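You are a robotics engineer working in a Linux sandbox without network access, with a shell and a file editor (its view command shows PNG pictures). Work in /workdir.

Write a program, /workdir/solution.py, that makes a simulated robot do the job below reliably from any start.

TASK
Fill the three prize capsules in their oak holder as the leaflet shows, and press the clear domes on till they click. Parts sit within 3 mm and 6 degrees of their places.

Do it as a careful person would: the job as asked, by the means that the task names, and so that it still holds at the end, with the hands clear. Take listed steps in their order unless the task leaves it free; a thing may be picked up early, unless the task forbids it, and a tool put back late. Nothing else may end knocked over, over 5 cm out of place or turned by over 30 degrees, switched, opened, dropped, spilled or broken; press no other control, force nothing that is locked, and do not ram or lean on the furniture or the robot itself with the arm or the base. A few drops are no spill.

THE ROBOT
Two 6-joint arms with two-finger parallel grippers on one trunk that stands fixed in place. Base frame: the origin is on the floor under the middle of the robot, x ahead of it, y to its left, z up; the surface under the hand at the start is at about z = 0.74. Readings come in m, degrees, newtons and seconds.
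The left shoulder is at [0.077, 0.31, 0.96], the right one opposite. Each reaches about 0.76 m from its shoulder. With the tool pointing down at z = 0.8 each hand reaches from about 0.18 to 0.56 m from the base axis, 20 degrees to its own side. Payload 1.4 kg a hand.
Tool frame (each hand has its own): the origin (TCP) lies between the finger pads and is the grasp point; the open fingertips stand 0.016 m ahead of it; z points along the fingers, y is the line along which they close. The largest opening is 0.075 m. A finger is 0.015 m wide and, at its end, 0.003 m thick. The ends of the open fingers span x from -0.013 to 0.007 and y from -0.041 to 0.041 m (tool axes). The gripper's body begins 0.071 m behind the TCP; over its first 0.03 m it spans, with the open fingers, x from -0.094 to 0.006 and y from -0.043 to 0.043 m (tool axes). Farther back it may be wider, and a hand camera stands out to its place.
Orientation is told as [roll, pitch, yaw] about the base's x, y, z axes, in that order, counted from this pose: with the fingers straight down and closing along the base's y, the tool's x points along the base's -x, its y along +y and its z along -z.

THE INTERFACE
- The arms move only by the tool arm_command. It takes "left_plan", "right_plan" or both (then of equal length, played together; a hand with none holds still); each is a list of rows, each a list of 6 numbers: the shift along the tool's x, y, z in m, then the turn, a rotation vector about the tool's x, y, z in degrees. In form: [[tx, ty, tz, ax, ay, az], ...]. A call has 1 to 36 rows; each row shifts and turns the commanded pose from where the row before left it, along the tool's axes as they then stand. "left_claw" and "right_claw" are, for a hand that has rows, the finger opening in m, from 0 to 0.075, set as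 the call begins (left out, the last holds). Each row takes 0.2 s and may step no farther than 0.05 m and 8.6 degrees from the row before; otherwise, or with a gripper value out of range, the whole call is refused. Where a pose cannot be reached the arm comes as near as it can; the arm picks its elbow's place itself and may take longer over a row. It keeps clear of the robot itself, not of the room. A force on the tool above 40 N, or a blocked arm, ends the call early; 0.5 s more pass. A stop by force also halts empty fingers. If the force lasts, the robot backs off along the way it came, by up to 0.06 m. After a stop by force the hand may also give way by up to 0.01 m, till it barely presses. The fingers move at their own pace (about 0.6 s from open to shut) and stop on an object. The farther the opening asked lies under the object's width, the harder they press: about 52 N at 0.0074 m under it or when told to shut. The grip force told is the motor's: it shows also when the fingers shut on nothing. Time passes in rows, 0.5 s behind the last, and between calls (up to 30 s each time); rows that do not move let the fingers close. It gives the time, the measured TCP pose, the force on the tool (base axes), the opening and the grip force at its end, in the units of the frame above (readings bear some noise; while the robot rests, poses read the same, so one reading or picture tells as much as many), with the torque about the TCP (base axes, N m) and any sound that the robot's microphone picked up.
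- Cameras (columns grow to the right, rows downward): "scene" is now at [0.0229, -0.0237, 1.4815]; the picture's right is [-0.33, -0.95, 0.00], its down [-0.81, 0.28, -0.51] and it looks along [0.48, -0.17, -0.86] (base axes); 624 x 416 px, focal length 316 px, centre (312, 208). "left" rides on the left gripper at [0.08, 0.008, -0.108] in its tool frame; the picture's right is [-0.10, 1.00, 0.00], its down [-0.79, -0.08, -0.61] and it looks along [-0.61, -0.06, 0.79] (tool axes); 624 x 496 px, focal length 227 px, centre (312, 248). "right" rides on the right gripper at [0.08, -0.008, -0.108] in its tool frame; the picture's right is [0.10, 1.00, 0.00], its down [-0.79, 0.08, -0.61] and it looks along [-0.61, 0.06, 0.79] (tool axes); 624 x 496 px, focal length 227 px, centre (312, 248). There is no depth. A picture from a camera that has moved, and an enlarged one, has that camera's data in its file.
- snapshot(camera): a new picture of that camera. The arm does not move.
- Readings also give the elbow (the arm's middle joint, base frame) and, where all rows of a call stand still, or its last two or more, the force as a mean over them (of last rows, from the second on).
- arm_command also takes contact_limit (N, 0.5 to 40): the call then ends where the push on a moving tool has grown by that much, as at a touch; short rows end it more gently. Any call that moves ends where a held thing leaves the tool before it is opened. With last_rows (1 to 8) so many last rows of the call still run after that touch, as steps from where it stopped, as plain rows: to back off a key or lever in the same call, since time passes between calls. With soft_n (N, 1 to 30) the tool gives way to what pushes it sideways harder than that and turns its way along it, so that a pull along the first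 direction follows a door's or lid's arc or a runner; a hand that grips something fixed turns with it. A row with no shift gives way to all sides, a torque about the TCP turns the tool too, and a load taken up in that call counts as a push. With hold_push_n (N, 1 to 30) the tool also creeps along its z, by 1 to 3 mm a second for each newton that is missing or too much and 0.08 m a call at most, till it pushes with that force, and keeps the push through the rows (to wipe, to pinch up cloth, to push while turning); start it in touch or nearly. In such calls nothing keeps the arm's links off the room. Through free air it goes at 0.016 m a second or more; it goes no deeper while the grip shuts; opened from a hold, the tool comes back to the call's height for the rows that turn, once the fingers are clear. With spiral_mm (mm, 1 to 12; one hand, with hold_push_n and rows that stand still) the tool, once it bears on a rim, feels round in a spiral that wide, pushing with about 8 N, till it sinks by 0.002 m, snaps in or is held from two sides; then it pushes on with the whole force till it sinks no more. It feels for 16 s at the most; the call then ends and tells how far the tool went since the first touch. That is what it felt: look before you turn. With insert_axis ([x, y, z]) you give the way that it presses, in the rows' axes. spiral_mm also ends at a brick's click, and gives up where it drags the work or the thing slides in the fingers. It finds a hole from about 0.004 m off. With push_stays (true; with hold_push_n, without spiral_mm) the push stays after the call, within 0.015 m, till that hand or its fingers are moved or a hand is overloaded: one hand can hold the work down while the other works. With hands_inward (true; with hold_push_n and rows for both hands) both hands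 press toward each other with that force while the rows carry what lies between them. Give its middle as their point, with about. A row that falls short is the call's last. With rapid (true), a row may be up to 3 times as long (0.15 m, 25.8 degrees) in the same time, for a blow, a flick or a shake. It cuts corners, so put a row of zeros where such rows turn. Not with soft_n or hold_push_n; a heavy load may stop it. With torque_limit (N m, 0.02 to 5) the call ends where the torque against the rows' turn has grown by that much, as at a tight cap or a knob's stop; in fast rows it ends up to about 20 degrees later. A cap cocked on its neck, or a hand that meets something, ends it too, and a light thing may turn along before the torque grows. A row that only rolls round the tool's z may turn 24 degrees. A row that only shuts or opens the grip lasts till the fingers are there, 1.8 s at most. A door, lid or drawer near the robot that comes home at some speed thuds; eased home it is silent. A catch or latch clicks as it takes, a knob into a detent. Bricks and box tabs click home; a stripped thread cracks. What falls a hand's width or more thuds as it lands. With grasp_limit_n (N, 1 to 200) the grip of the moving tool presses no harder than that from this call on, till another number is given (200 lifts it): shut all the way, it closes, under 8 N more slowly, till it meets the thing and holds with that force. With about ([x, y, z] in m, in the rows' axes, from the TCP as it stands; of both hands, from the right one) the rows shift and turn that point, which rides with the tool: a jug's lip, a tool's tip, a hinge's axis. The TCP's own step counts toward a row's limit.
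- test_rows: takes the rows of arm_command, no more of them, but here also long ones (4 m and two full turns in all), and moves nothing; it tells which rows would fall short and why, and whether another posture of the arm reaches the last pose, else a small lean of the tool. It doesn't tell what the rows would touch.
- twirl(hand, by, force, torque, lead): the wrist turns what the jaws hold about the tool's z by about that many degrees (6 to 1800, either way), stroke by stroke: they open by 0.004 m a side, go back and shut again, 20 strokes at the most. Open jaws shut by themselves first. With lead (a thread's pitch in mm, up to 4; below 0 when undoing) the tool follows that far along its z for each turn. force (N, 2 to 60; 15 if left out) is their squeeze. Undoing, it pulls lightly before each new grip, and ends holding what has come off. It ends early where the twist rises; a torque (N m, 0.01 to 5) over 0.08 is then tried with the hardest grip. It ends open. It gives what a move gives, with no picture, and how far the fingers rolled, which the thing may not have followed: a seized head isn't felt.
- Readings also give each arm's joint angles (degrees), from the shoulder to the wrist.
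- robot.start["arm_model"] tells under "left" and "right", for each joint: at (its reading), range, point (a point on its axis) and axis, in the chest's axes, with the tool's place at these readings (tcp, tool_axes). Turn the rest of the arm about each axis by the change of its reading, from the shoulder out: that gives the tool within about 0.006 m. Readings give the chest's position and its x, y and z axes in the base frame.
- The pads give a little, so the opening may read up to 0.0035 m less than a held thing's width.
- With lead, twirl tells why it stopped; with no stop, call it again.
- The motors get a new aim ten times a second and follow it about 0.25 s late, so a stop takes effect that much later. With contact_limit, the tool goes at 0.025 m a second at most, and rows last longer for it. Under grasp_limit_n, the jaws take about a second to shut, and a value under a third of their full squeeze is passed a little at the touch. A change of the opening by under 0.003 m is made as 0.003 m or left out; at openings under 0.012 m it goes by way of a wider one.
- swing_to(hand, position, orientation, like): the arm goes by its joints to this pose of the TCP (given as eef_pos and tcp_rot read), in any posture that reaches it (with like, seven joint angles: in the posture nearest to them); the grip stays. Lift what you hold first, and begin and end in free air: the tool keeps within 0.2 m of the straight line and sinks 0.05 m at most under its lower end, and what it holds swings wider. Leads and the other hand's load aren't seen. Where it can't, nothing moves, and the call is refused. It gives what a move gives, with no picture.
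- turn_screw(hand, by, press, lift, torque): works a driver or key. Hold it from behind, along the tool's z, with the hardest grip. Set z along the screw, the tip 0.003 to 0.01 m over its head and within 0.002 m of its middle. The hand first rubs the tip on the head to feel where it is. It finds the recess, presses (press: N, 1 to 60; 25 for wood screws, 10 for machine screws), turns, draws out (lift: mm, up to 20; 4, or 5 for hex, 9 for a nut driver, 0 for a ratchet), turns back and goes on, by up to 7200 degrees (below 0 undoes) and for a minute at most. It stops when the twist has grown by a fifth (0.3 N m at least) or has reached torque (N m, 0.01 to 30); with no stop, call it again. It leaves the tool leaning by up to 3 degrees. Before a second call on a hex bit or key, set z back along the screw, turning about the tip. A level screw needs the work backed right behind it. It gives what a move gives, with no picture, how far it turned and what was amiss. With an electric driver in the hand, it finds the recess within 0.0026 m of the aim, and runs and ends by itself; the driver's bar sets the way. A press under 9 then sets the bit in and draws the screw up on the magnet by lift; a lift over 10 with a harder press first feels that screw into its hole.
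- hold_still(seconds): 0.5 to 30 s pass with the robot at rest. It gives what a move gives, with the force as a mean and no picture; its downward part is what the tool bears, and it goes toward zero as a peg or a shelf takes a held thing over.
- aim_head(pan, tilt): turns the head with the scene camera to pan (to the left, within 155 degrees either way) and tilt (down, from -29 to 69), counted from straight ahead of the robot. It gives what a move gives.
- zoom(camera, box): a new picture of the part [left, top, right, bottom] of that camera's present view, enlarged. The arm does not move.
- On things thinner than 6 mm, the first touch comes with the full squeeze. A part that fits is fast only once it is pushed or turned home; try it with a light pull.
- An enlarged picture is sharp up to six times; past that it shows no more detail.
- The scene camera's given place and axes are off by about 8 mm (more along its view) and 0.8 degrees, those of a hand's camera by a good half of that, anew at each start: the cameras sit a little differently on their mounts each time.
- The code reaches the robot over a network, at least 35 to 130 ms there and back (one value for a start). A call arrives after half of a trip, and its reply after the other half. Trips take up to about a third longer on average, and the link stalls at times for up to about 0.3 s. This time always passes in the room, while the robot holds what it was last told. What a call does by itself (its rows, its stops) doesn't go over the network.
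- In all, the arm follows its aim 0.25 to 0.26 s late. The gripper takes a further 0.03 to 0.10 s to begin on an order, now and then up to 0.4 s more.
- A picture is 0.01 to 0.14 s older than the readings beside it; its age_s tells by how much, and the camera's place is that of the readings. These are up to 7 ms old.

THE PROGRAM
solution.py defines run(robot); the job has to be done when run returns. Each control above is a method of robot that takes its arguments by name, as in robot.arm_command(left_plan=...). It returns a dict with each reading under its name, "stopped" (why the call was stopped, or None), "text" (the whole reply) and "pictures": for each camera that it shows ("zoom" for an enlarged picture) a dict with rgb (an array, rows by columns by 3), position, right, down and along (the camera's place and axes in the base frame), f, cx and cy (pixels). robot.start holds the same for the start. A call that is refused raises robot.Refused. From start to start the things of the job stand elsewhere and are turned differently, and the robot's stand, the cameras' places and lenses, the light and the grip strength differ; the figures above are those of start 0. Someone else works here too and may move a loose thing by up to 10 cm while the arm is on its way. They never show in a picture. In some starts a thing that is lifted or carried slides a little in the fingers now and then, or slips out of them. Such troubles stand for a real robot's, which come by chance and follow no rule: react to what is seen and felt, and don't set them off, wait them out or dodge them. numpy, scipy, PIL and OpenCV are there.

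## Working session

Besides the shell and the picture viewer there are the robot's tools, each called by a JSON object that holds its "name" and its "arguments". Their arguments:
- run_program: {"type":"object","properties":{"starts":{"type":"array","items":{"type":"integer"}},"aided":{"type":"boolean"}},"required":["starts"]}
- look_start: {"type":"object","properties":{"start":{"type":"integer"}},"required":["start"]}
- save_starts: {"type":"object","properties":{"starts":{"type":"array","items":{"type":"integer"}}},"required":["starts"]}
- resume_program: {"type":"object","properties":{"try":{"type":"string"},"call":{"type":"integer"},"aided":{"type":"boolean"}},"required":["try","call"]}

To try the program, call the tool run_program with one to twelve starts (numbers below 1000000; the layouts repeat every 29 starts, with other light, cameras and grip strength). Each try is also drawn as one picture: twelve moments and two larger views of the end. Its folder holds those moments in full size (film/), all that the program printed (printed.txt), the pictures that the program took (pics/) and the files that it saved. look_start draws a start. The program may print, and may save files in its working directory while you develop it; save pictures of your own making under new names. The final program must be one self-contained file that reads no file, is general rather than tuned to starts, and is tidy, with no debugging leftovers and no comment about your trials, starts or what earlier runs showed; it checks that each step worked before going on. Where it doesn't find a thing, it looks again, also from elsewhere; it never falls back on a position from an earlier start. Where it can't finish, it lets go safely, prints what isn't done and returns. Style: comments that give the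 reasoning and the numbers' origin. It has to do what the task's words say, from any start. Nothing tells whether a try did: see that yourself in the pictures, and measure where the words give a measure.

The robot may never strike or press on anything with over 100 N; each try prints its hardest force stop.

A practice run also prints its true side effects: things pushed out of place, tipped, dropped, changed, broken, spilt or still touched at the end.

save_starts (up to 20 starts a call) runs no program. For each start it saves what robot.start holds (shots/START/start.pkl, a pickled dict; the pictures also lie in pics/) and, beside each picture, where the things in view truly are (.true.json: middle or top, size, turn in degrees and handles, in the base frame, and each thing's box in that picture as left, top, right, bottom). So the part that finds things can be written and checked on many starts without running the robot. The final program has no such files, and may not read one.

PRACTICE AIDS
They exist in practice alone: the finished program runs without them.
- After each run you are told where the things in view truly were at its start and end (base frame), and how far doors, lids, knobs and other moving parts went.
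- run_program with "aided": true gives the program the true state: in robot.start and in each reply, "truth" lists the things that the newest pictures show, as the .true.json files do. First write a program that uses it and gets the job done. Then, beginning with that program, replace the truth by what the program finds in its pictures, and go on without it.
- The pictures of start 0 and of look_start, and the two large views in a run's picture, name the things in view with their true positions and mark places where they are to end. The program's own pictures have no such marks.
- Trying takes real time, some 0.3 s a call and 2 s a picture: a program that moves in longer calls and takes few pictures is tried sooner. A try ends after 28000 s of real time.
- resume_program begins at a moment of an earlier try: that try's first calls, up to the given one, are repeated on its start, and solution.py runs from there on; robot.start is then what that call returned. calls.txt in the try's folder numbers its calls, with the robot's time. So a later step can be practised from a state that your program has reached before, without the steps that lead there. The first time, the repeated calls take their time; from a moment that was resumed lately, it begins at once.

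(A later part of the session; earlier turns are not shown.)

View /workdir/tmp/m.png

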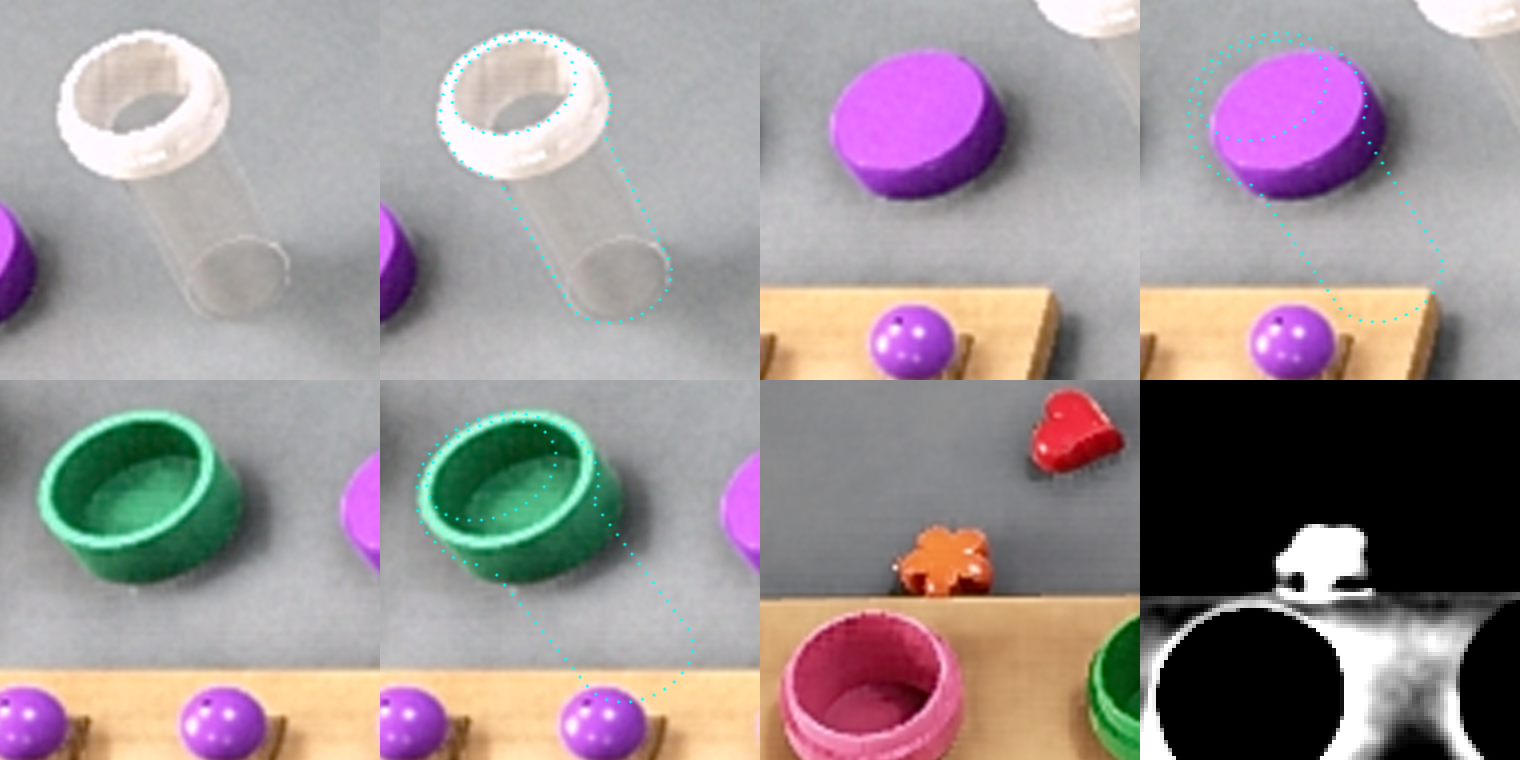

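```bash
cd /workdir && wc -l src/*.py && cat src/a_base.py src/b_shapes.py
```

```text
  111 src/a_base.py
  131 src/b_shapes.py
  384 src/c_vision.py
  366 src/d_arm.py
  215 src/e_table.py
  167 src/f_plan.py
  498 src/g_job.py
 1872 total
"""Fill three prize capsules in their oak holder and click the domes on.

The head camera maps the table, with the holder as its yardstick. The arms' readings are
degrees off, so each arm is calibrated by looking at the holder, and every grasp and every
fit is aimed with the hand camera, which sees part, fingers and holder in one picture.
Lengths are in m and angles in radians unless a name or comment says otherwise.
"""
import copy
from collections import namedtuple
from itertools import product

import cv2
import numpy as np
from scipy.ndimage import maximum_filter1d
from scipy.optimize import least_squares
from scipy.spatial import ConvexHull
from scipy.spatial.transform import Rotation

MM = 0.001
DEG = np.pi / 180
UP = np.array([0.0, 0.0, 1.0])
POINTING_DOWN = np.diag([-1.0, 1.0, -1.0])  # the tool's axes at zero roll, pitch and yaw
TABLE = 0.74  # height of the table top, from the task

# The leaflet, from left to right as one faces the holder's label: cup colour and its charm.
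# It shows each charm in the middle of its cup, with the loop pointing away from the label.
LEAFLET = (("pink", "star"), ("green", "heart"), ("blue", "flower"))

# Sizes of the holder and the parts, measured in enlarged pictures.
HOLDER_HALF = (36.3 * MM, 125.3 * MM)
HOLDER_HEIGHT = 20 * MM
HOLE_PITCH, HOLE_RADIUS, HOLE_DEPTH = 75 * MM, 18.3 * MM, 9 * MM
CUP_HEIGHT, CUP_SHOULDER, CUP_FLOOR, CUP_MOUTH = 28 * MM, 22 * MM, 3 * MM, 18 * MM
SEAT = HOLDER_HEIGHT - HOLE_DEPTH  # a cup's foot in its hole, above the table


class Trouble(Exception):
    """A step didn't work; the job looks at the table again and retries."""


# ---------------------------------------------------------------- poses (4 x 4 matrices)

def turn(vector):
    """Rotation matrix of a rotation vector."""
    return cv2.Rodrigues(np.asarray(vector, float))[0]


def turn_of(matrix):
    return Rotation.from_matrix(matrix).as_rotvec()


def pose(position=(0, 0, 0), rotation=np.eye(3)):
    result = np.eye(4)
    result[:3, :3], result[:3, 3] = rotation, position
    return result


def inverse(t):
    return pose(-t[:3, :3].T @ t[:3, 3], t[:3, :3].T)


def apply(t, points):
    return np.asarray(points) @ t[:3, :3].T + t[:3, 3]


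def nudged(t, step):
    """The pose shifted by step[:3] and turned about its own origin by step[3:] (world axes)."""
    return pose(t[:3, 3] + step[:3], turn(step[3:]) @ t[:3, :3])


def shifted(t, shift):
    return pose(t[:3, 3] + shift, t[:3, :3])


def gap(start, end):
    """The step that nudges one pose into another."""
    return np.r_[end[:3, 3] - start[:3, 3], turn_of(end[:3, :3] @ start[:3, :3].T)]


def upright(position, yaw=0.0):
    return pose(position, turn(UP * yaw))


def yaw_of(t):
    return np.arctan2(t[1, 0], t[0, 0])


def tilt_of(t):
    return np.arccos(np.clip(t[2, 2], -1, 1))


def wrap(angle):
    return (angle + np.pi) % (2 * np.pi) - np.pi


def apart(a, b):
    """Horizontal distance of two poses."""
    return np.linalg.norm(a[:2, 3] - b[:2, 3])


def spread(across, height, tilt, yaw):
    """Standard deviations of a pose, from mm and degrees."""
    return np.array([across * MM, across * MM, height * MM, tilt * DEG, tilt * DEG, yaw * DEG])


def tool_pose(reply, side):
    """The TCP's pose as the motors read it."""
    angles = Rotation.from_euler("xyz", reply[side + "_tcp_rot"], degrees=True)
    return pose(reply[side + "_eef_pos"], angles.as_matrix() @ POINTING_DOWN)


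# ---------------------------------------------------------------- shapes

def faces_of(piece):
    """The planes that bound a convex piece."""
    return np.unique(ConvexHull(piece).equations.round(9), axis=0)


class Shape:
    """A thing as convex pieces (for its outline) and closed edges that show from above.

    The origin lies in the middle of its foot. colour is (hue, its range, least chroma), the
    hue in degrees after white balance. signs tells for each piece and crease whether it is
    whiter (1) or darker (-1) inside; clear pieces don't hide each other.
    """

    def __init__(self, name, pieces, creases=(), colour=None, signs=None, clear=False):
        self.name, self.pieces, self.creases = name, pieces, creases
        self.colour, self.signs, self.clear = colour, signs, clear
        self.solids = [] if clear else [faces_of(piece) for piece in pieces]
        self.points = np.vstack(pieces)
        self.height = self.points[:, 2].max()
        self.radius = np.hypot(self.points[:, 0], self.points[:, 1]).max()


def ring(radius, z, y=0.0, count=48):
    angle = np.linspace(0, 2 * np.pi, count, endpoint=False)
    return np.c_[radius * np.cos(angle), y + radius * np.sin(angle), np.full(count, z)]


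def lathe(*profile):
    """A convex round piece from (radius, height) pairs in mm."""
    return np.vstack([ring(r * MM, z * MM) for r, z in profile])


def holder_shape():
    top = np.array([[x * HOLDER_HALF[0], y * HOLDER_HALF[1], HOLDER_HEIGHT]
                    for x, y in ((-1, -1), (1, -1), (1, 1), (-1, 1))])
    holes = [ring(HOLE_RADIUS, HOLDER_HEIGHT, k * HOLE_PITCH) for k in (1, 0, -1)]
    return Shape("holder", [np.vstack([top, top - UP * 18.2 * MM])], [top] + holes)


def cup_shape(name, hue, hue_range):
    """A foot, a wider band and the spigot that takes the dome; in a hole the foot is hidden."""
    foot, band = lathe((17.1, 0), (18, 1), (18, 12.9)), lathe((22, 12.9), (22, 22))
    spigot = lathe((19.65, 22), (19.65, 26.8), (18.6, 28))
    creases = [ring(CUP_MOUTH, CUP_HEIGHT), ring(19.65 * MM, CUP_SHOULDER), ring(22 * MM, CUP_SHOULDER)]
    shape = Shape(name, [foot, band, spigot], creases + [ring(22 * MM, 12.9 * MM)], (hue, hue_range, 0.22))
    shape.seated = Shape(name, [band, spigot], creases, shape.colour)
    return shape


def dome_shape():
    """A short tube under a flattened half ball.

    On the table its inner wall shows through the outer one; off it, its rim is a white ring.
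    """
    angles = np.linspace(0, 88 * DEG, 14)
    walls = [lathe((rim, 0), *zip(r * np.cos(angles), 11.8 + (top - 11.8) * np.sin(angles)))
             for rim, r, top in ((22, 22, 28), (20, 20.7, 26.8))]
    shape = Shape("dome", walls, clear=True)
    shape.lifted = Shape("dome", walls[:1], [ring(22 * MM, 0), ring(20 * MM, 0)], signs=(1, 1, -1), clear=True)
    return shape


def charm_shape(name, sectors, loop, hue, hue_range, core=0):
    """A puffy charm from its outline: convex sectors (mm) round x = core, with the loop toward +x.

    Toward both faces the outline shrinks round that point.
    """
    layers = ((0, 0.72), (0.5, 0.845), (3.6, 1), (8.4, 1), (11.5, 0.845), (12, 0.72))
    pieces = [np.vstack([np.c_[sector * scale + [core, 0], np.full(len(sector), z)] for z, scale in layers]) * MM
              for sector in sectors]
    shape = Shape(name, pieces, (), (hue, hue_range, 0.3))
    shape.face = [(sector * 0.87 + [core, 0]) * MM for sector in sectors]  # the lit top
    shape.loop = np.array([loop, 0, 6]) * MM
    shape.folds = 1 if core else 5  # so many ways round it has the same outline
    return shape


def five_fold(first, radii):
    """Five like sectors; the radii (mm) spread evenly over 72 degrees from the first angle on."""
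    return [np.vstack([[0, 0], np.c_[radii * np.cos(a), radii * np.sin(a)]])
            for a in (np.linspace(first + 72 * k, first + 72 * (k + 1), len(radii)) * DEG for k in range(5))]


def heart_sectors():
    """The common heart curve, cut where it is hollow."""
    t = np.linspace(0, np.pi, 25)
    x = (13 * np.cos(t) - 5 * np.cos(2 * t) - 2 * np.cos(3 * t) - np.cos(4 * t)) * 0.79
    left, right = (np.c_[x, 16 * np.sin(t) ** 3 * 0.73 * side] for side in (1, -1))
    parts = (left[:18], right[:18], left[17:21], right[17:21], np.vstack([left[20:], right[20:]]))
    return [np.vstack([[0, 0], part]) for part in parts]


HOLDER = holder_shape()
DOME = dome_shape()
# The dispenser's clear tube is no part of the job, but it is tall and its collar looks like a dome.
TUBE = Shape("tube", [lathe((14, 0), (14, 70.6)), lathe((20.1, 70.6), (20.1, 75.6)), lathe((17.2, 75.6), (17.2, 82))],
             [ring(15 * MM, 82 * MM)])
CUPS = {"pink": cup_shape("pink cup", 338, 16), "blue": cup_shape("blue cup", 217, 22),
        "green": cup_shape("green cup", 126, 17)}  # the dispenser's catch cup has hue 148
PETAL = np.array([7.5, 10.1, 11.1, 11.8, 12, 11.8, 11.1, 10.1, 7.5])
CHARMS = {"star": charm_shape("star", five_fold(-36, np.array([6.3, 12.05, 6.3])), 13, 49, 10),
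          "heart": charm_shape("heart", heart_sectors(), 10, 357, 9, core=2),
          "flower": charm_shape("flower", five_fold(-18, PETAL), 13, 20, 10)}


def finger(side, opening):
    """A finger in tool axes, as seen from the side: a wedge whose +x edge is straight.

    Each row is a cut: z, the slanting edge's x and the thickness, in mm.
    """
    cuts = ((16.5, -5, 2.9), (-10, -28, 7.6), (-37, -56, 18), (-50, -92, 24), (-71, -92, 24))
    corners = [np.array([[x, side * (opening / MM / 2 + y), z] for x in (6, far) for y in (0, thick)])
               for z, far, thick in cuts]
    return [np.vstack(pair) * MM for pair in zip(corners, corners[1:])]


def hand_pieces(opening):
    """What hides things from the hand camera: both fingers and the gripper's body."""
    body = np.array([[x, y, z] for x in (6, -94) for y in (-50, 50) for z in (-62, -90)]) * MM
    return finger(1, opening) + finger(-1, opening) + [body]


def rim_pieces(cup):
    """A flat collar round the mouth of a cup at this pose: it hides what the cup's wall hides."""
    inner, outer = (ring(radius, CUP_HEIGHT, count=16) for radius in (CUP_MOUTH + 0.8 * MM, 60 * MM))
    sectors = np.stack([inner, outer, np.roll(inner, 1, 0), np.roll(outer, 1, 0)], 1)
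    return [apply(cup, np.vstack([sector, sector - UP * 0.2 * MM])) for sector in sectors]
```

```bash
cd /workdir && cat src/c_vision.py
```

```text
# ---------------------------------------------------------------- pictures

def given_camera(picture):
    axes = np.c_[picture["right"], picture["down"], picture["along"]]
    return pose(picture["position"], Rotation.from_matrix(axes).as_matrix())


def enlarged(robot, name, camera, focal, centre, points):
    """A picture of that camera which just holds the points, enlarged six times at the most."""
    local = apply(inverse(camera), points)
    pixels = np.clip(centre + focal * local[:, :2] / np.maximum(local[:, 2:], 5 * MM), 0, 2 * centre)
    low, high = pixels.min(0), pixels.max(0)
    half = centre * np.clip(((high - low) / 2 / centre).max(), 1 / 6, 1)
    middle = np.clip((low + high) / 2, half, 2 * centre - half)
    box = [float(value) for value in (*(middle - half), *(middle + half))]
    return robot.zoom(camera=name, box=box)["pictures"]["zoom"]


def around(shape, where, margin):
    """Corners of a box that holds the thing with a margin."""
    low, high = shape.points.min(0) - margin, shape.points.max(0) + margin
    return apply(where, np.stack(np.meshgrid(*zip(low, high)), -1).reshape(-1, 3))


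def white_balance(picture):
    """Gains that make the table, which fills most of the picture, grey."""
    table = np.median(picture["rgb"].reshape(-1, 3), 0)
    return table.mean() / table


def obstructed(eye, points, solids, margin):
    """Which lines from the eye to the points cut one of these convex solids, grown by the margin."""
    hidden = np.zeros(len(points), bool)
    for faces in solids:
        at_eye = faces[:, :3] @ eye + faces[:, 3] - margin
        nearing = at_eye - (points @ faces[:, :3].T + faces[:, 3] - margin)
        share = at_eye / np.where(nearing == 0, 1e-12, nearing)
        enters = np.where(nearing >= 0, share, 0).max(1)
        leaves = np.where(nearing < 0, share, 1).min(1)
        hidden |= np.maximum(enters, 0) < np.minimum(leaves, 1)
    return hidden


class View:
    """A picture with the best known pose of its camera; gains take out its colour cast."""

    def __init__(self, picture, camera, gains=(1, 1, 1)):
        self.rgb = picture["rgb"].astype(np.float32) * np.float32(gains)
        self.focal, self.centre = picture["f"], np.array([picture["cx"], picture["cy"]])
        self.size = np.array(self.rgb.shape[1::-1])
        self.camera = camera
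        smooth = cv2.GaussianBlur(self.rgb, (0, 0), 0.8)
        self.tone = np.sqrt(smooth + 8)  # the root lets edges in shadow count as well
        red, green, blue = cv2.split(smooth)
        a, b = red - (green + blue) / 2, (green - blue) * 0.866
        self.hue = np.degrees(np.arctan2(b, a))  # glare adds white, which leaves the hue alone
        self.chroma = np.hypot(a, b) / (smooth.max(2) + 20)
        self.grains, self.colours = {}, {}
        self.blockers, self.faces = [], []

    def behind(self, blockers):
        """The same view, knowing that these convex pieces hide what lies behind them."""
        view = copy.copy(self)
        view.blockers = [piece for piece in blockers if self.overlaps(piece)]
        view.faces = [faces_of(piece) for piece in view.blockers]
        return view

    def seen_from(self, frame):
        """The same view, told in the axes of that frame."""
        view = copy.copy(self)
        view.camera = inverse(frame) @ self.camera
        return view.behind([apply(inverse(frame), piece) for piece in self.blockers])

    def overlaps(self, piece):
        pixels = self.project(piece)
        return np.all(pixels.max(0) > 0) and np.all(pixels.min(0) < self.size)

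    def hides(self, points):
        """Which points' lines of sight pass through a blocker, or within 0.8 mm of it."""
        return obstructed(self.camera[:3, 3], points, self.faces, 0.8 * MM)

    def local(self, points):
        return (np.asarray(points) - self.camera[:3, 3]) @ self.camera[:3, :3]

    def project(self, points):
        local = self.local(points)
        return self.centre + self.focal * local[..., :2] / np.maximum(local[..., 2:], 5 * MM)

    def rays(self, pixels):
        flat = (np.asarray(pixels, float) - self.centre) / self.focal
        return np.concatenate([flat, np.ones_like(flat[..., :1])], -1) @ self.camera[:3, :3].T

    def on_level(self, pixels, z):
        rays, eye = self.rays(pixels), self.camera[:3, 3]
        return eye + rays * (z - eye[2]) / rays[..., 2:]

    def scale(self, point):
        """Pixels per metre at that point."""
        return self.focal / self.local(point)[2]

    def shows(self, pixels, margin=2):
        return np.all((pixels > margin) & (pixels < self.size - margin), -1)

    def likeness(self, shape):
        """From 0 to 1 for each pixel: how well it has that thing's colour."""
        if shape.colour not in self.colours:
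            hue, hue_range, chroma = shape.colour
            off = np.abs((self.hue - hue + 180) % 360 - 180) / hue_range
            strong = np.clip(self.chroma / chroma * 1.5 - 1, 0, 1)
            self.colours[shape.colour] = np.clip(2.5 - 2 * off, 0, 1) * strong
        return self.colours[shape.colour]

    def grain(self, width):
        """The way that edges run, as cosine and sine of twice their angle; faint ones count too."""
        width = round(width)
        if width not in self.grains:
            grey = cv2.GaussianBlur(self.tone.mean(2), (0, 0), 0.35 * width)
            down, right = np.gradient(grey)
            field = np.dstack([right ** 2 - down ** 2, 2 * right * down])
            self.grains[width] = field / (right ** 2 + down ** 2 + (0.12 / width) ** 2)[..., None]
        return self.grains[width]

    def uncovered(self, pieces):
        """1 where none of these convex pieces covers the picture, else 0."""
        mask = np.ones(self.rgb.shape[:2], np.float32)
        for piece in pieces:
            cv2.fillConvexPoly(mask, np.int32(hull_of(self.project(piece))), 0)
        return mask


def sample(image, pixels):
    """Image values at an array (rows, columns, 2) of pixel places; a pixel's middle is at .5."""
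    return cv2.remap(image, (pixels - 0.5).astype(np.float32), None, cv2.INTER_LINEAR,
                     borderMode=cv2.BORDER_REPLICATE)


def hull_order(pixels):
    return cv2.convexHull(pixels.astype(np.float32), returnPoints=False)[:, 0]


def hull_of(pixels):
    return pixels[hull_order(pixels)]


def outward(polygon):
    along = np.roll(polygon, -1, 0) - polygon
    length = np.linalg.norm(along, axis=1) + 1e-9
    return np.c_[along[:, 1], -along[:, 0]] / length[:, None], length


def outside(polygon, pixels):
    """How far pixels lie outside a convex polygon (below 0 inside)."""
    normals = outward(polygon)[0]
    return (pixels @ normals.T - (polygon * normals).sum(1)).max(-1)


def placed(shape, where):
    return [apply(where, piece) for piece in shape.pieces]


def edges_of(view, shape, where, count):
    """Points on the edges that the thing shows: own place, normal in the picture, and the
    number of the edge (first the pieces' outlines, then the creases)."""
    pixels = [view.project(piece) for piece in placed(shape, where)]
    orders = [hull_order(p) for p in pixels]
    hulls = [p[order] for p, order in zip(pixels, orders)]
    loops = [piece[order] for piece, order in zip(shape.pieces, orders)] + list(shape.creases)
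    spacing = max(min(outward(hull_of(np.vstack(hulls)))[1].sum(), view.size.sum()) / count, 1.0)
    eye = apply(inverse(where), view.camera[:3, 3])
    points, normals, numbers = [], [], []
    for i, loop in enumerate(loops):
        normal, length = outward(view.project(apply(where, loop)))
        middle = view.project(apply(where, loop.mean(0)))
        normal *= np.sign(((view.project(apply(where, loop)) - middle) * normal).sum())
        ends = np.cumsum(length)
        run = np.arange(spacing / 2, ends[-1], max(spacing, ends[-1] / (4 * count)))
        side = np.searchsorted(ends, run)
        share = 1 - (ends[side] - run) / length[side]
        at = loop[side] + share[:, None] * (np.roll(loop, -1, 0)[side] - loop[side])
        seen = view.project(apply(where, at))
        beyond = np.array([outside(hull, seen) for hull in hulls])
        if i < len(hulls):
            keep = np.all(np.delete(beyond, i, 0) > 0.3, 0) | shape.clear
        else:  # where a crease runs along the outline, it counts once
            keep = (beyond.min(0) < -1.5) & ~obstructed(eye, at, shape.solids, -0.05 * MM)
        points.append(at[keep])
        normals.append(normal[side][keep])
        numbers.append(np.full(keep.sum(), i))
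    return np.vstack(points), np.vstack(normals), np.concatenate(numbers)


def visible_edges(view, shape, where, count=240):
    """The same for the edges that nothing else hides, with their share of all."""
    points, normals, numbers = edges_of(view, shape, where, count)
    world = apply(where, points)
    keep = view.shows(view.project(world)) & ~view.hides(world)
    return points[keep], normals[keep], numbers[keep], keep.sum() / max(len(keep), 1)


def slopes(image, pixels, normals, reach):
    """The image's slope along each normal: (offsets, slopes by point, offset and channel)."""
    step = 0.5 if reach < 6 else 1.0
    offsets = np.arange(-np.ceil(reach) - 2 * step, np.ceil(reach) + 2.1 * step, step)
    values = sample(image, pixels[:, None] + normals[:, None] * offsets[None, :, None])
    values = values.reshape(len(pixels), len(offsets), -1)
    return offsets[1:-1], (values[:, 2:] - values[:, :-2]) / (2 * step)


def peaks(offsets, strength, reach):
    """The nearest strong peak of each row, to a fraction of a pixel: (offset, strength)."""
    middle = strength[:, 1:-1]
    is_peak = (middle >= strength[:, :-2]) & (middle >= strength[:, 2:])
    merit = is_peak * np.sqrt(np.maximum(middle, 0)) * np.exp(-0.5 * (offsets[1:-1] / reach) ** 2)
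    rows, best = np.arange(len(strength)), merit.argmax(1) + 1
    before, top, after = (strength[rows, best + k] for k in (-1, 0, 1))
    fine = np.clip((before - after) / np.minimum(2 * (before - 2 * top + after), -1e-9), -0.5, 0.5)
    return offsets[best] + fine * (offsets[1] - offsets[0]), top * (merit.max(1) > 0)


# Where a thing was found. support is the share of its visible edges that the picture has too,
# visible the share of its edges in sight, information the inverse of the pose's covariance.
Fit = namedtuple("Fit", "where support visible information")


def fit(view, shape, guess, sigma, reach, start=None):
    """Move a thing's model till its edges lie on the picture's.

    guess and sigma are what is known beforehand; edges are sought up to reach (m) away.
    While the reach is long the outline is sought by its colour, so other edges don't lure it.
    """
    where = guess if start is None else start
    scale = view.scale(where[:3, 3])
    last = max(2.0, 0.5 * MM * scale)
    reach = max(reach * scale, last)
    reaches = np.r_[np.geomspace(reach, last, 2 + int(3 * np.log(reach / last))), last, last]
    for reach in reaches:
        points, normals, numbers, visible = visible_edges(view, shape, where)
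        if len(points) < 15:
            return Fit(where, 0.0, visible, np.zeros((6, 6)))
        pixels = view.project(apply(where, points))
        offsets, slope = slopes(view.tone, pixels, normals, reach)
        if shape.signs:  # white shows best in blue, even over the yellow of oak
            contrast = -1.7 * slope[..., 2] * np.take(shape.signs, numbers)[:, None]
        else:
            contrast = np.linalg.norm(slope, axis=2)
        if shape.colour and reach > 2 * last:
            outline = numbers < len(shape.pieces)
            contrast[outline] = -2 * slopes(view.likeness(shape), pixels, normals, reach)[1][outline, :, 0]
        offset, strength = peaks(offsets, contrast, reach)
        found = strength > 0.12
        targets = pixels + normals * offset[:, None]
        for _ in range(4):
            world = apply(where, points)
            local = view.local(world)
            miss = ((targets - view.project(world)) * normals).sum(1)
            pull = np.c_[normals, -(normals * local[:, :2]).sum(1) / local[:, 2]]
            pull = (pull * view.focal / local[:, 2:]) @ view.camera[:3, :3].T
            jacobian = np.c_[pull, np.cross(world - where[:3, 3], pull)]
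            # Neighbouring points err alike, so each is trusted only to half the reach.
            weight = found / (1 + (miss / (0.3 * reach)) ** 2) ** 2 / (0.5 * reach) ** 2
            information = jacobian.T @ (jacobian * weight[:, None])
            step = np.linalg.solve(information + np.diag(sigma ** -2.0),
                                   jacobian.T @ (weight * miss) + gap(where, guess) / sigma ** 2)
            where = nudged(where, step)
    # The outline and each crease count alike: long edges may lie on a shadow's, small holes won't.
    groups = np.maximum(numbers - len(shape.pieces) + 1, 0)
    weights = 1 / np.maximum(np.bincount(groups), 30)[groups]
    return Fit(where, np.average(found & (np.abs(miss) < 0.45 * last), weights=weights), visible, information)


def level_grid(reach, step):
    ticks = np.arange(-reach, reach + step / 2, step)
    return np.stack(np.meshgrid(ticks, ticks, [0.0]), -1).reshape(-1, 3)


def search(view, shape, guess, reach, step):
    """Try the thing at every point of a level grid round the guess; gives the best (score, pose).

    The score, up to 1, is for edges that run the right way and, where the thing has a colour,
    for that colour just inside its outline and not outside.
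    """
    shifts = level_grid(reach, step)
    points, normals, numbers = edges_of(view, shape, guess, 48)
    pixels = view.project(apply(guess, points) + shifts[:, None])
    slack = max(1.5, step * view.scale(guess[:3, 3]))
    depth = view.local(guess[:3, 3])[2]
    in_front = [piece for piece in view.blockers if view.local(piece)[:, 2].min() < depth]
    known = view.shows(pixels) * sample(view.uncovered(in_front), pixels)
    doubled = np.c_[normals[:, 0] ** 2 - normals[:, 1] ** 2, 2 * normals[:, 0] * normals[:, 1]]
    merit = (sample(view.grain(slack), pixels) * doubled).sum(-1)
    if shape.colour:
        inner, outer = (sample(view.likeness(shape), pixels + k * slack * normals) for k in (-1.5, 1.5))
        merit = np.where(numbers < len(shape.pieces), 0.3 * merit + 0.7 * (inner - outer), merit)
    scores = (merit * known).sum(1) / np.maximum(known.sum(1), 0.4 * len(points) + 1)
    return scores.max(), shifted(guess, shifts[scores.argmax()])


def hunt(view, shape, guesses, sigma, reach, step, keep=4):
    """Search round each guess, fit the most promising finds, and give the best fit.

    A fit may stick on a neighbouring edge, so the best is begun again from all sides, mostly
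    along what the picture fixes least, till that no longer helps.
    """
    finds = sorted((search(view, shape, guess, reach, step) for guess in guesses), key=lambda f: -f[0])
    fits = [(fit(view, shape, where, sigma, 1.5 * step), where) for _, where in finds[:keep]]
    best, guess = max(fits, key=lambda pair: pair[0].support)
    draws = np.random.default_rng(0)
    for _ in range(4):
        firmness = best.information / np.trace(best.information[:3, :3] + 1e-9) / (0.6 * step) ** 2
        root = np.linalg.cholesky(np.linalg.inv(firmness + np.diag(sigma ** -2.0)))
        starts = [nudged(best.where, root @ draw * sign) for draw in draws.normal(size=(2, 6)) for sign in (1, -1)]
        other = max((fit(view, shape, guess, sigma, 2 * step, start) for start in starts), key=lambda f: f.support)
        if other.support < best.support + 0.02:
            break
        best = other
    return best


def variants(where, rises=(0,), yaws=(0,)):
    """The pose raised by each rise (mm) and turned by each yaw (degrees)."""
    return [nudged(where, np.r_[UP * rise * MM, UP * yaw * DEG]) for rise in rises for yaw in yaws]


def loop_signs(view, charm, poses):
    """For each of these poses of a charm, what its loop's place says for it (below 0: against).

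    The loop is a shiny ring of 1.75 mm radius. From afar it is a glint just outside the outline,
    from near by a ridge that runs all the way round. What is out of sight counts neither way.
    """
    scale = view.scale(poses[0][:3, 3])
    grey = cv2.GaussianBlur(view.tone.mean(2), (0, 0), 0.1 * MM * scale)
    glint = np.abs(grey - cv2.medianBlur(np.uint8(grey * 15), 2 * int(MM * scale) + 1) / np.float32(15))
    margin = np.ones((2 * int(0.5 * MM * scale + 1) + 1,) * 2)
    shifts = level_grid(1 * MM, 0.25 * MM)[:, None]
    signs = []
    for where in poses:
        rings = [apply(where, charm.loop + shifts + ring(r * MM, 0, count=32)) for r in (0.9, 1.75, 2.6)]
        pixels, free = view.project(rings[1]), view.uncovered(placed(charm, where))
        in_sight = ~view.hides(rings[1].reshape(-1, 3)).reshape(pixels.shape[:2])
        inner, on, outer = (sample(view.tone, view.project(points)) for points in rings)
        ridge = np.sqrt(np.clip(((on - inner) * (on - outer)).sum(-1), 0, 1))
        as_ring = np.mean((ridge - 0.12) * sample(free, pixels) * in_sight, 1).max()
        as_glint = np.mean((sample(glint, pixels) - 0.15) * sample(cv2.erode(free, margin), pixels) * in_sight)
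        signs.append(as_glint + 0.6 * as_ring)
    return np.array(signs)


def charm_in(view, charm, cup, yaws):
    """The pose of the charm on the floor of this cup (a Thing), at one of these yaws (degrees).

    In there its sides are too dark for edges, so its lit top is matched as an area, in the
    picture redrawn as if seen from straight above. The loop decides between like ways round.
    """
    cell, half, reach = 0.15 * MM, 130, 40  # the last two in cells
    ticks = np.arange(-half, half + 1) * cell
    plane = np.dstack([*np.meshgrid(ticks, ticks), np.full((len(ticks),) * 2, CUP_FLOOR + 11.2 * MM)])
    pixels = view.project(apply(cup.where, plane))
    at_rim = view.on_level(pixels, cup.where[2, 3] + CUP_HEIGHT) - cup.where[:3, 3]
    in_sight = np.hypot(at_rim[..., 0], at_rim[..., 1]) < CUP_MOUTH - 1 * MM
    own, other = (np.cos((shape.colour[0] - np.array([0, 120, 240])) * DEG) for shape in (charm, cup.shape))
    tint = sample(view.rgb, pixels) @ (own - other)  # above 0 for the charm's colour, below for the cup's
    share = np.clip((tint / max(np.percentile(tint[in_sight], 90), 1) - 0.1) / 0.8, 0, 1) * in_sight
    votes, scores, poses = np.float32(2 * share - in_sight), [], []
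    for yaw in np.multiply(yaws, DEG):
        face = np.zeros((2 * (half - reach) + 1,) * 2, np.uint8)
        for sector in charm.face:
            corners = sector @ turn(UP * yaw)[:2, :2].T / cell + half - reach
            cv2.fillConvexPoly(face, np.int32(hull_of(corners) * 16), 1, shift=4)
        match = cv2.matchTemplate(votes, cv2.GaussianBlur(np.float32(face), (0, 0), 2), cv2.TM_CCORR)
        _, score, _, place = cv2.minMaxLoc(match)
        scores.append(score / max(share.sum(), 1))
        poses.append(cup.where @ upright([*(np.array(place) - reach) * cell, CUP_FLOOR], yaw))
    scores = np.array(scores)
    best = np.flatnonzero(scores >= maximum_filter1d(scores, 61, mode="wrap"))
    ways = [(scores[k], way) for k in best for way in ways_round(charm, poses[k])]
    signs = loop_signs(view.behind(rim_pieces(cup.where)), charm, [way for _, way in ways])
    return ways[np.argmax([score for score, _ in ways] + 0.5 * signs)][1]


def ways_round(charm, where):
    """The poses in which a charm has the same outline as in this one."""
    return variants(where, yaws=np.arange(charm.folds) * 360 / charm.folds)
```

```bash
cd /workdir && cat src/d_arm.py
```

```text
# ---------------------------------------------------------------- arms

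JOINTS = [0, 1, 3, 4, 5, 6]  # the third of the seven readings belongs to no joint


class Chain:
    """An arm's kinematics as robot.start gives them; works on many poses at once."""

    def __init__(self, model, chest):
        self.zero, self.limits = np.radians(model["at"])[JOINTS], np.radians(model["range"])[JOINTS]
        self.points = np.array(model["point"])[JOINTS] + chest
        self.axes = np.array(model["axis"])[JOINTS]
        self.axes /= np.linalg.norm(self.axes, axis=1)[:, None]
        axes = Rotation.from_matrix(np.transpose(model["tool_axes"])).as_matrix()
        self.tool = pose(np.array(model["tcp"]) + chest, axes)
        self.twists = np.zeros((6, 4, 4))
        for twist, axis, point in zip(self.twists, self.axes, self.points):
            twist[:3, :3], twist[:3, 3] = np.cross(np.eye(3), axis), np.cross(point, axis)

    def forward(self, joints):
        """Tool poses (n, 4, 4) and their Jacobians (n, 6, 6)."""
        frames = np.tile(np.eye(4), (len(joints), 1, 1))
        axes, points = np.zeros((2, len(joints), 6, 3))
        for j, twist in enumerate(self.twists):
            axes[:, j] = frames[:, :3, :3] @ self.axes[j]
            points[:, j] = frames[:, :3, :3] @ self.points[j] + frames[:, :3, 3]
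            angle = (joints[:, j] - self.zero[j])[:, None, None]
            frames = frames @ (np.eye(4) + np.sin(angle) * twist + (1 - np.cos(angle)) * (twist @ twist))
        tools = frames @ self.tool
        levers = np.cross(axes, tools[:, None, :3, 3] - points)
        return tools, np.concatenate([levers, axes], 2).transpose(0, 2, 1)

    def solve(self, targets, joints=None):
        """Joint angles for the poses, elbow up, and which poses they do reach."""
        if joints is None:
            azimuth = self.azimuth(targets)
            joints = np.tile(np.radians([0, 30, 90, 40, 90, 0]), (len(targets), 1))
            joints[:, 0], joints[:, 5] = -azimuth, wrap(heading_of(targets) - azimuth)
        for _ in range(25):
            tools, jacobians = self.forward(joints)
            turns = turn_of(targets[:, :3, :3] @ tools[:, :3, :3].transpose(0, 2, 1))
            miss = np.c_[targets[:, :3, 3] - tools[:, :3, 3], turns]
            if np.abs(miss).max() < 1e-5:
                break
            across = jacobians.transpose(0, 2, 1)
            step = np.linalg.solve(across @ jacobians + 2e-5 * np.eye(6), across @ miss[..., None])[..., 0]
            joints = joints + step / np.maximum(1, np.abs(step).max(1, keepdims=True) / 0.4)
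        return joints, np.abs(miss).max(1) < 0.3 * MM

    def azimuth(self, poses):
        return np.arctan2(poses[..., 1, 3] - self.points[0, 1], poses[..., 0, 3] - self.points[0, 0])


def heading_of(tools):
    """Where the hand faces: 0 when it closes along y with its camera on the robot's side."""
    return np.arctan2(-tools[..., 0, 1], tools[..., 1, 1])


def hand_axes(heading, lean):
    """The tool's axes with the fingertips leaning forward, away from the camera's side."""
    return turn(UP * heading) @ turn([0, -lean, 0]) @ POINTING_DOWN


class Arm:
    """One arm with its camera. All poses that go in and out are true ones, as far as known.

    errors holds what the readings miss: the base's pose (6), each joint's offset (6), each
    joint's give under the hand's weight (6) and the camera's pose on the hand (6).
    """

    # What the task leads one to expect of these errors.
    EXPECTED = np.r_[spread(12, 6, 0.5, 1.5), np.full(6, 2 * DEG), np.full(6, 2 * DEG),
                     spread(5, 5, 0.5, 0.5)]
    # N m per radian: a joint's torque over its lag behind the command, as the readings give them.
    STIFFNESS = np.array([80, 80, 80, 10, 10, 10])

    def __init__(self, robot, side):
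        self.robot, self.side = robot, side
        self.chain = Chain(robot.start["arm_model"][side], np.array(robot.start["chest position"]))
        picture = robot.start["pictures"][side]
        self.lens = picture["f"], np.array([picture["cx"], picture["cy"]])
        self.mount = inverse(tool_pose(robot.start, side)) @ given_camera(picture)
        self.errors, self.sightings, self.gains = np.zeros(24), [], np.ones(3)
        self.parked, self.shut, self.clicks = False, False, 0
        self.note(robot.start)

    def note(self, reply):
        self.reply = reply
        self.clicks += any(line.startswith("heard") and ("snap" in line or "click" in line)
                           for line in reply.get("text", "").splitlines())
        self.reading, self.width = tool_pose(reply, self.side), reply[self.side + "_grip_width"]
        coarse = np.radians(reply[self.side + "_joint angles"])[None, JOINTS]
        self.joints = self.chain.solve(self.reading[None], coarse)[0][0]  # the pose has more digits
        return reply

    # ---- the error model

    def bent(self, joints, errors):
        """What is to be added to the joints' readings; a Jacobian's z row is the weight's lever."""
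        return errors[6:12] + errors[12:18] * self.chain.forward(joints)[1][:, 2]

    def base(self, errors):
        foot = pose(self.chain.points[0])
        return nudged(foot, errors[:6]) @ inverse(foot)

    def tools_at(self, joints, errors):
        return self.base(errors) @ self.chain.forward(joints + self.bent(joints, errors))[0]

    def joints_for(self, tools):
        """The readings at which the tool truly has these poses, and which can be had."""
        true, reached = self.chain.solve(inverse(self.base(self.errors)) @ tools)
        return true - self.bent(true - self.bent(true, self.errors), self.errors), reached

    def ease(self, tools):
        """For each pose, how far the joints stay from their stops (below 0: out of reach)."""
        joints, reached = self.joints_for(tools)
        room = np.minimum(joints - self.chain.limits[:, 0], self.chain.limits[:, 1] - joints)
        room[:, 2] -= 14 * DEG  # an arm that is all but straight can't be steered along its length
        return np.where(reached, room.min(1), -1.0)

    @property
    def tool(self):
        return self.tools_at(self.joints[None], self.errors)[0]

    @property
    def holding(self):
        return self.shut and self.width > 8 * MM

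    @property
    def eye(self):
        """The camera's pose on the hand."""
        return nudged(self.mount, self.errors[18:])

    @property
    def camera(self):
        return self.tool @ self.eye

    def learn(self, view, found, true_place, on_hand=False):
        """Refit the errors, now that a thing of known place (on_hand: in tool axes) was seen."""
        # Backlash, which the model leaves out, is some 0.7 mm and 0.15 degrees at the holder.
        slack = spread(0.1, 0.1, 0.3, 0.3) if on_hand else spread(0.7, 0.7, 0.15, 0.15)
        doubt = np.linalg.inv(found.information + 1e-3 * np.eye(6)) + np.diag(slack ** 2)
        weights = np.linalg.inv(np.linalg.cholesky(doubt))
        self.sightings.append((self.joints, inverse(view.camera) @ found.where, true_place, weights, on_hand))
        joints, seen, places, weights, on_hand = map(np.array, zip(*self.sightings))

        def misses(scaled):
            errors = scaled * self.EXPECTED
            tools = np.where(on_hand[:, None, None], np.eye(4), self.tools_at(joints, errors))
            poses = tools @ nudged(self.mount, errors[18:]) @ seen
            turns = turn_of(poses[:, :3, :3] @ places[:, :3, :3].transpose(0, 2, 1))
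            miss = np.c_[poses[:, :3, 3] - places[:, :3, 3], turns]
            return np.r_[(weights @ miss[..., None]).ravel(), scaled]

        best = least_squares(misses, self.errors / self.EXPECTED, loss="soft_l1", f_scale=3, xtol=1e-4)
        self.errors = best.x * self.EXPECTED

    # ---- pictures

    def rest(self):
        """Wait till the arm is still: a picture is older than the readings beside it."""
        for _ in range(5):
            before = self.reading
            self.note(self.robot.hold_still(seconds=0.5))
            if np.all(np.abs(gap(before, self.reading)) < spread(0.5, 0.5, 0.2, 0.2)):
                break

    def picture(self, points, still=False):
        """A picture, enlarged to just hold these points; that also exposes it for them."""
        if not still:
            self.rest()
        return enlarged(self.robot, self.side, self.camera, *self.lens, points)

    def look(self, points, blockers=(), still=False):
        return self.view(self.picture(points, still), blockers)

    def view(self, picture, blockers=()):
        hand = [apply(self.tool, piece) for piece in hand_pieces(self.width)]
        return View(picture, self.camera, self.gains).behind(hand + list(blockers))

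    # ---- moves

    def send(self, poses, rest=2, claw=None, **options):
        """Command the steps between these poses (as read). The arm creeps on for 0.5 s, hence rest."""
        steps = [inverse(before) @ after for before, after in zip(poses, poses[1:])]
        rows = [[*map(float, step[:3, 3]), *map(float, np.degrees(turn_of(step[:3, :3])))] for step in steps]
        rows += [[0] * 6] * rest
        if claw is not None:
            options[self.side + "_claw"], self.shut = float(min(claw, 0.075)), claw == 0
        self.parked = False
        for first in range(0, len(rows), 36):
            reply = self.note(self.robot.arm_command(**{self.side + "_plan": rows[first:first + 36]}, **options))
            if reply["stopped"]:
                raise Trouble("the %s arm was stopped: %s" % (self.side, reply["stopped"]))

    def open(self, width):
        self.send([], rest=4, claw=width)

    def close(self, force):
        self.send([], rest=7, claw=0, grasp_limit_n=force)  # under a limit the jaws take a second

    def route(self, start, end, pace):
        """Poses, one for each row, that take the joints gently from start to end, by pace a row at most."""
        tools = self.chain.forward(np.linspace(start, end, 11))[0]
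        steps = np.array([gap(before, after) for before, after in zip(tools, tools[1:])])
        rows = len(steps) * np.max(np.linalg.norm(steps.reshape(-1, 2, 3), axis=2) / [pace, 7 * DEG])
        share = np.linspace(0, 1, int(1.5 * rows) + 2)[:, None]  # midway it is half again as fast
        return list(self.chain.forward(start + (end - start) * share ** 2 * (3 - 2 * share))[0])

    def reach(self, tools):
        joints, reached = self.joints_for(np.array(tools))
        if not reached.all():
            raise Trouble("the %s arm doesn't reach" % self.side)
        return joints

    def sweep(self, tool, pace=35 * MM, **options):
        """To the pose by the joints' shortest way, which keeps them all in range."""
        self.send(self.route(self.joints, self.reach([tool])[0], pace), **options)

    def line(self, tool, pace=15 * MM, **options):
        """Straight to the pose, by pace a row at most."""
        way = gap(self.reading, self.chain.forward(self.reach([tool]))[0][0])
        count = int(max(np.linalg.norm(way[:3]) / pace, np.linalg.norm(way[3:]) / (5 * DEG))) + 1
        self.send([nudged(self.reading, way * k / count) for k in range(count + 1)], **options)

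    def settle(self, tool, across=1 * MM, height=1.5 * MM):
        """Bring the tool to within so much of the pose; gives False if something is in its way.

        Friction leaves it short of its aim, so what is left is commanded again. Turning back in
        height takes 7 mm of command; twice as much without effect means a touch, of some 4 N.
        """
        lag = np.zeros(3)
        for k in range(20):
            before = self.tool
            miss = gap(before, tool)
            if np.hypot(*miss[:2]) < across * (1 + k / 20) and abs(miss[2]) < height * (1 + k / 20):
                break
            miss[2] *= abs(miss[2]) > height / 2
            self.line(nudged(before, 0.85 * miss), pace=4 * MM)
            lag += 0.85 * miss[:3] - gap(before, self.tool)[:3]
            if np.linalg.norm(lag) > 15 * MM:
                self.line(shifted(self.tool, -0.7 * lag))
                return False
        return True

    def wind(self, step, pace=8 * MM):
        """Move the joints' aims by this step; after three still rows the force reads as a mean."""
        self.send(self.route(self.joints, self.joints + step, pace), rest=3)

    def nod(self, rise):
        """Raise the tool with the shoulder alone.

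        Along a straight line the elbow breaks loose first and drags the tool sideways.
        """
        self.wind(np.eye(6)[1] * rise / self.chain.forward(self.joints[None])[1][0, 2, 1])

    def bear(self, force, lever=(0, 0, 0)):
        """Push straight down, at this offset from the TCP; gives the joints' step that it took.

        The joints are springs. A command straight down would push outward too, with half the
        force, so each joint is wound up by just the torque that the straight push asks of it.
        """
        bent = self.bent(self.joints[None], self.errors)[0]
        read, true = self.chain.forward(np.array([self.joints, self.joints + bent]))[1]
        felt = -np.r_[self.reply[self.side + "_mean force"], self.reply[self.side + "_wrist_torque"]]
        wanted = np.r_[-UP * force, np.cross(lever, -UP * force)]
        step = 0.85 * (true.T @ wanted - read.T @ felt) / self.STIFFNESS
        self.wind(step)
        return step

    def rub(self, way):
        """From just above a thing, press on it with some 2 N, slide it that way and leave it."""
        self.nod(-5 * MM)
        for _ in range(3):
            if self.reply[self.side + "_mean force"][2] < 1.3:
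                self.bear(2)
        end = self.tool[:3, 3] + way * (1 + 1.2 * MM / np.linalg.norm(way))  # backlash swallows about so much
        for _ in range(12):
            miss = (end - self.tool[:3, 3]) * [1, 1, 0]
            if np.linalg.norm(miss) < 0.4 * MM or miss @ way < 0:
                break
            self.line(shifted(self.tool, 0.85 * miss), pace=2 * MM, rest=3)
        self.bear(1.3)  # joints left wound up would drag the thing on as the load comes off
        self.nod(14 * MM)
        self.line(shifted(self.tool, UP * HOVER))

    def press(self, point, forces):
        """Push straight down on a point of the held thing with each force in turn; gives whether it clicked."""
        lever, wound, clicks = point - self.tool[:3, 3], np.zeros(6), self.clicks
        try:
            for force in forces:
                if self.clicks == clicks:
                    wound += self.bear(force, lever)
        except Trouble:  # the jolt of the click may stop the arm, which then backs off by itself
            return self.clicks > clicks
        self.wind(-wound, 15 * MM)
        return self.clicks > clicks

    # ---- calibration

    def viewpoints(self, holder, count):
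        """Poses as unlike as may be, from which the whole holder shows above the fingertips."""
        draws = np.random.default_rng(0).uniform([-0.12, -0.1, 0.12, -50 * DEG, 0],
                                                 [0.05, 0.1, 0.2, 50 * DEG, 35 * DEG], (1500, 5))
        tools = np.array([pose(holder[:3, 3] + draw[:3], hand_axes(self.chain.azimuth(holder) + draw[3], draw[4]))
                          for draw in draws])
        local = np.array([apply(inverse(tool @ self.mount) @ holder, HOLDER.points) for tool in tools])
        slant = local[..., :2] / local[..., 2:]  # tangents; the picture ends at 1.37 and 1.09
        tools = tools[np.all((slant > [-1.25, -0.95]) & (slant < [1.25, -0.15]), (1, 2))]
        tools = tools[self.ease(tools) > 12 * DEG]
        joints = self.joints_for(tools)[0] * [2, 2, 1, 1, 1, 0.6]  # the inner joints move the hand most
        chosen = [np.linalg.norm(joints - joints.mean(0), axis=1).argmin()]
        while len(chosen) < count:
            chosen.append(np.linalg.norm(joints[:, None] - joints[chosen], axis=2).min(1).argmax())
        return tools[chosen]

    def see_fingers(self):
        """Learn how the camera sits on the hand; gives whether the fingertips were made out."""
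        tips = Shape("fingertips", [finger(side, self.width)[0] for side in (1, -1)])
        roots = np.array([[x, y, z] for x in (10, -60) for y in (-70, 70) for z in (-7, -30)]) * MM
        view = View(self.picture(around(tips, self.tool, 8 * MM)), self.mount).behind([roots])
        found = hunt(view, tips, variants(np.eye(4), range(-12, 13, 3)), spread(6, 6, 0.5, 0.5), 12 * MM, 1 * MM)
        if found.support > 0.75:
            self.learn(view, found, np.eye(4), on_hand=True)
        return found.support > 0.75

    def calibrate(self, room):
        fingers, views, holder = False, 0, room.holder
        things = [piece for thing in room.things for piece in placed(*thing)]
        for tool in self.viewpoints(holder, 12):
            if self.ease(tool[None])[0] < 5 * DEG:  # what was learnt meanwhile may have put it out of reach
                continue
            self.sweep(tool, claw=0.075)
            fingers = fingers or self.see_fingers()
            # At first the holder may be 6 degrees and some centimetres from where it is expected.
            doubt, step = (10 * MM, 2 * MM) if views else (40 * MM, 4 * MM)
            picture = self.picture(around(HOLDER, holder, doubt))
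            guesses = variants(holder, (-5, 0, 5)) if views else variants(holder, range(-32, 33, 8), range(-6, 7, 3))
            view = self.view(picture, things if views else ())
            found = hunt(view, HOLDER, guesses, spread(30, 30, 6, 6), doubt, step, keep=10)
            if found.support > 0.75:
                if not views:
                    self.gains = white_balance(picture)
                self.learn(view, found, holder)
                views += 1
            if fingers and views >= 5:
                return
        raise Trouble("the %s hand's camera doesn't make out the holder or its fingers" % self.side)

    def tucked(self, tool, height, radius):
        """The pose lifted to that height at least, and drawn in to within that radius of the shoulder."""
        out = tool[:2, 3] - self.chain.points[0, :2]
        return shifted(tool, [*out * min(radius / np.linalg.norm(out) - 1, 0), max(height - tool[2, 3], 0)])

    def park(self):
        """Up and back, then to the robot's side, out of the head camera's way and the other arm's."""
        if not self.parked:
            # The tall things at the table's back begin some 0.57 m from the shoulders.
            above = np.array([self.tucked(self.tool, TABLE + rise, 0.52) for rise in np.arange(0.15, 0.06, -0.02)])
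            above = above[self.ease(above) > 0]
            if len(above) and np.abs(above[0] - self.tool).max() > 20 * MM:
                self.line(above[0], pace=25 * MM, rest=0)
            self.sweep(pose([0.22, 0.52 if self.side == "left" else -0.52, 1.0], POINTING_DOWN))
            self.parked = True
```

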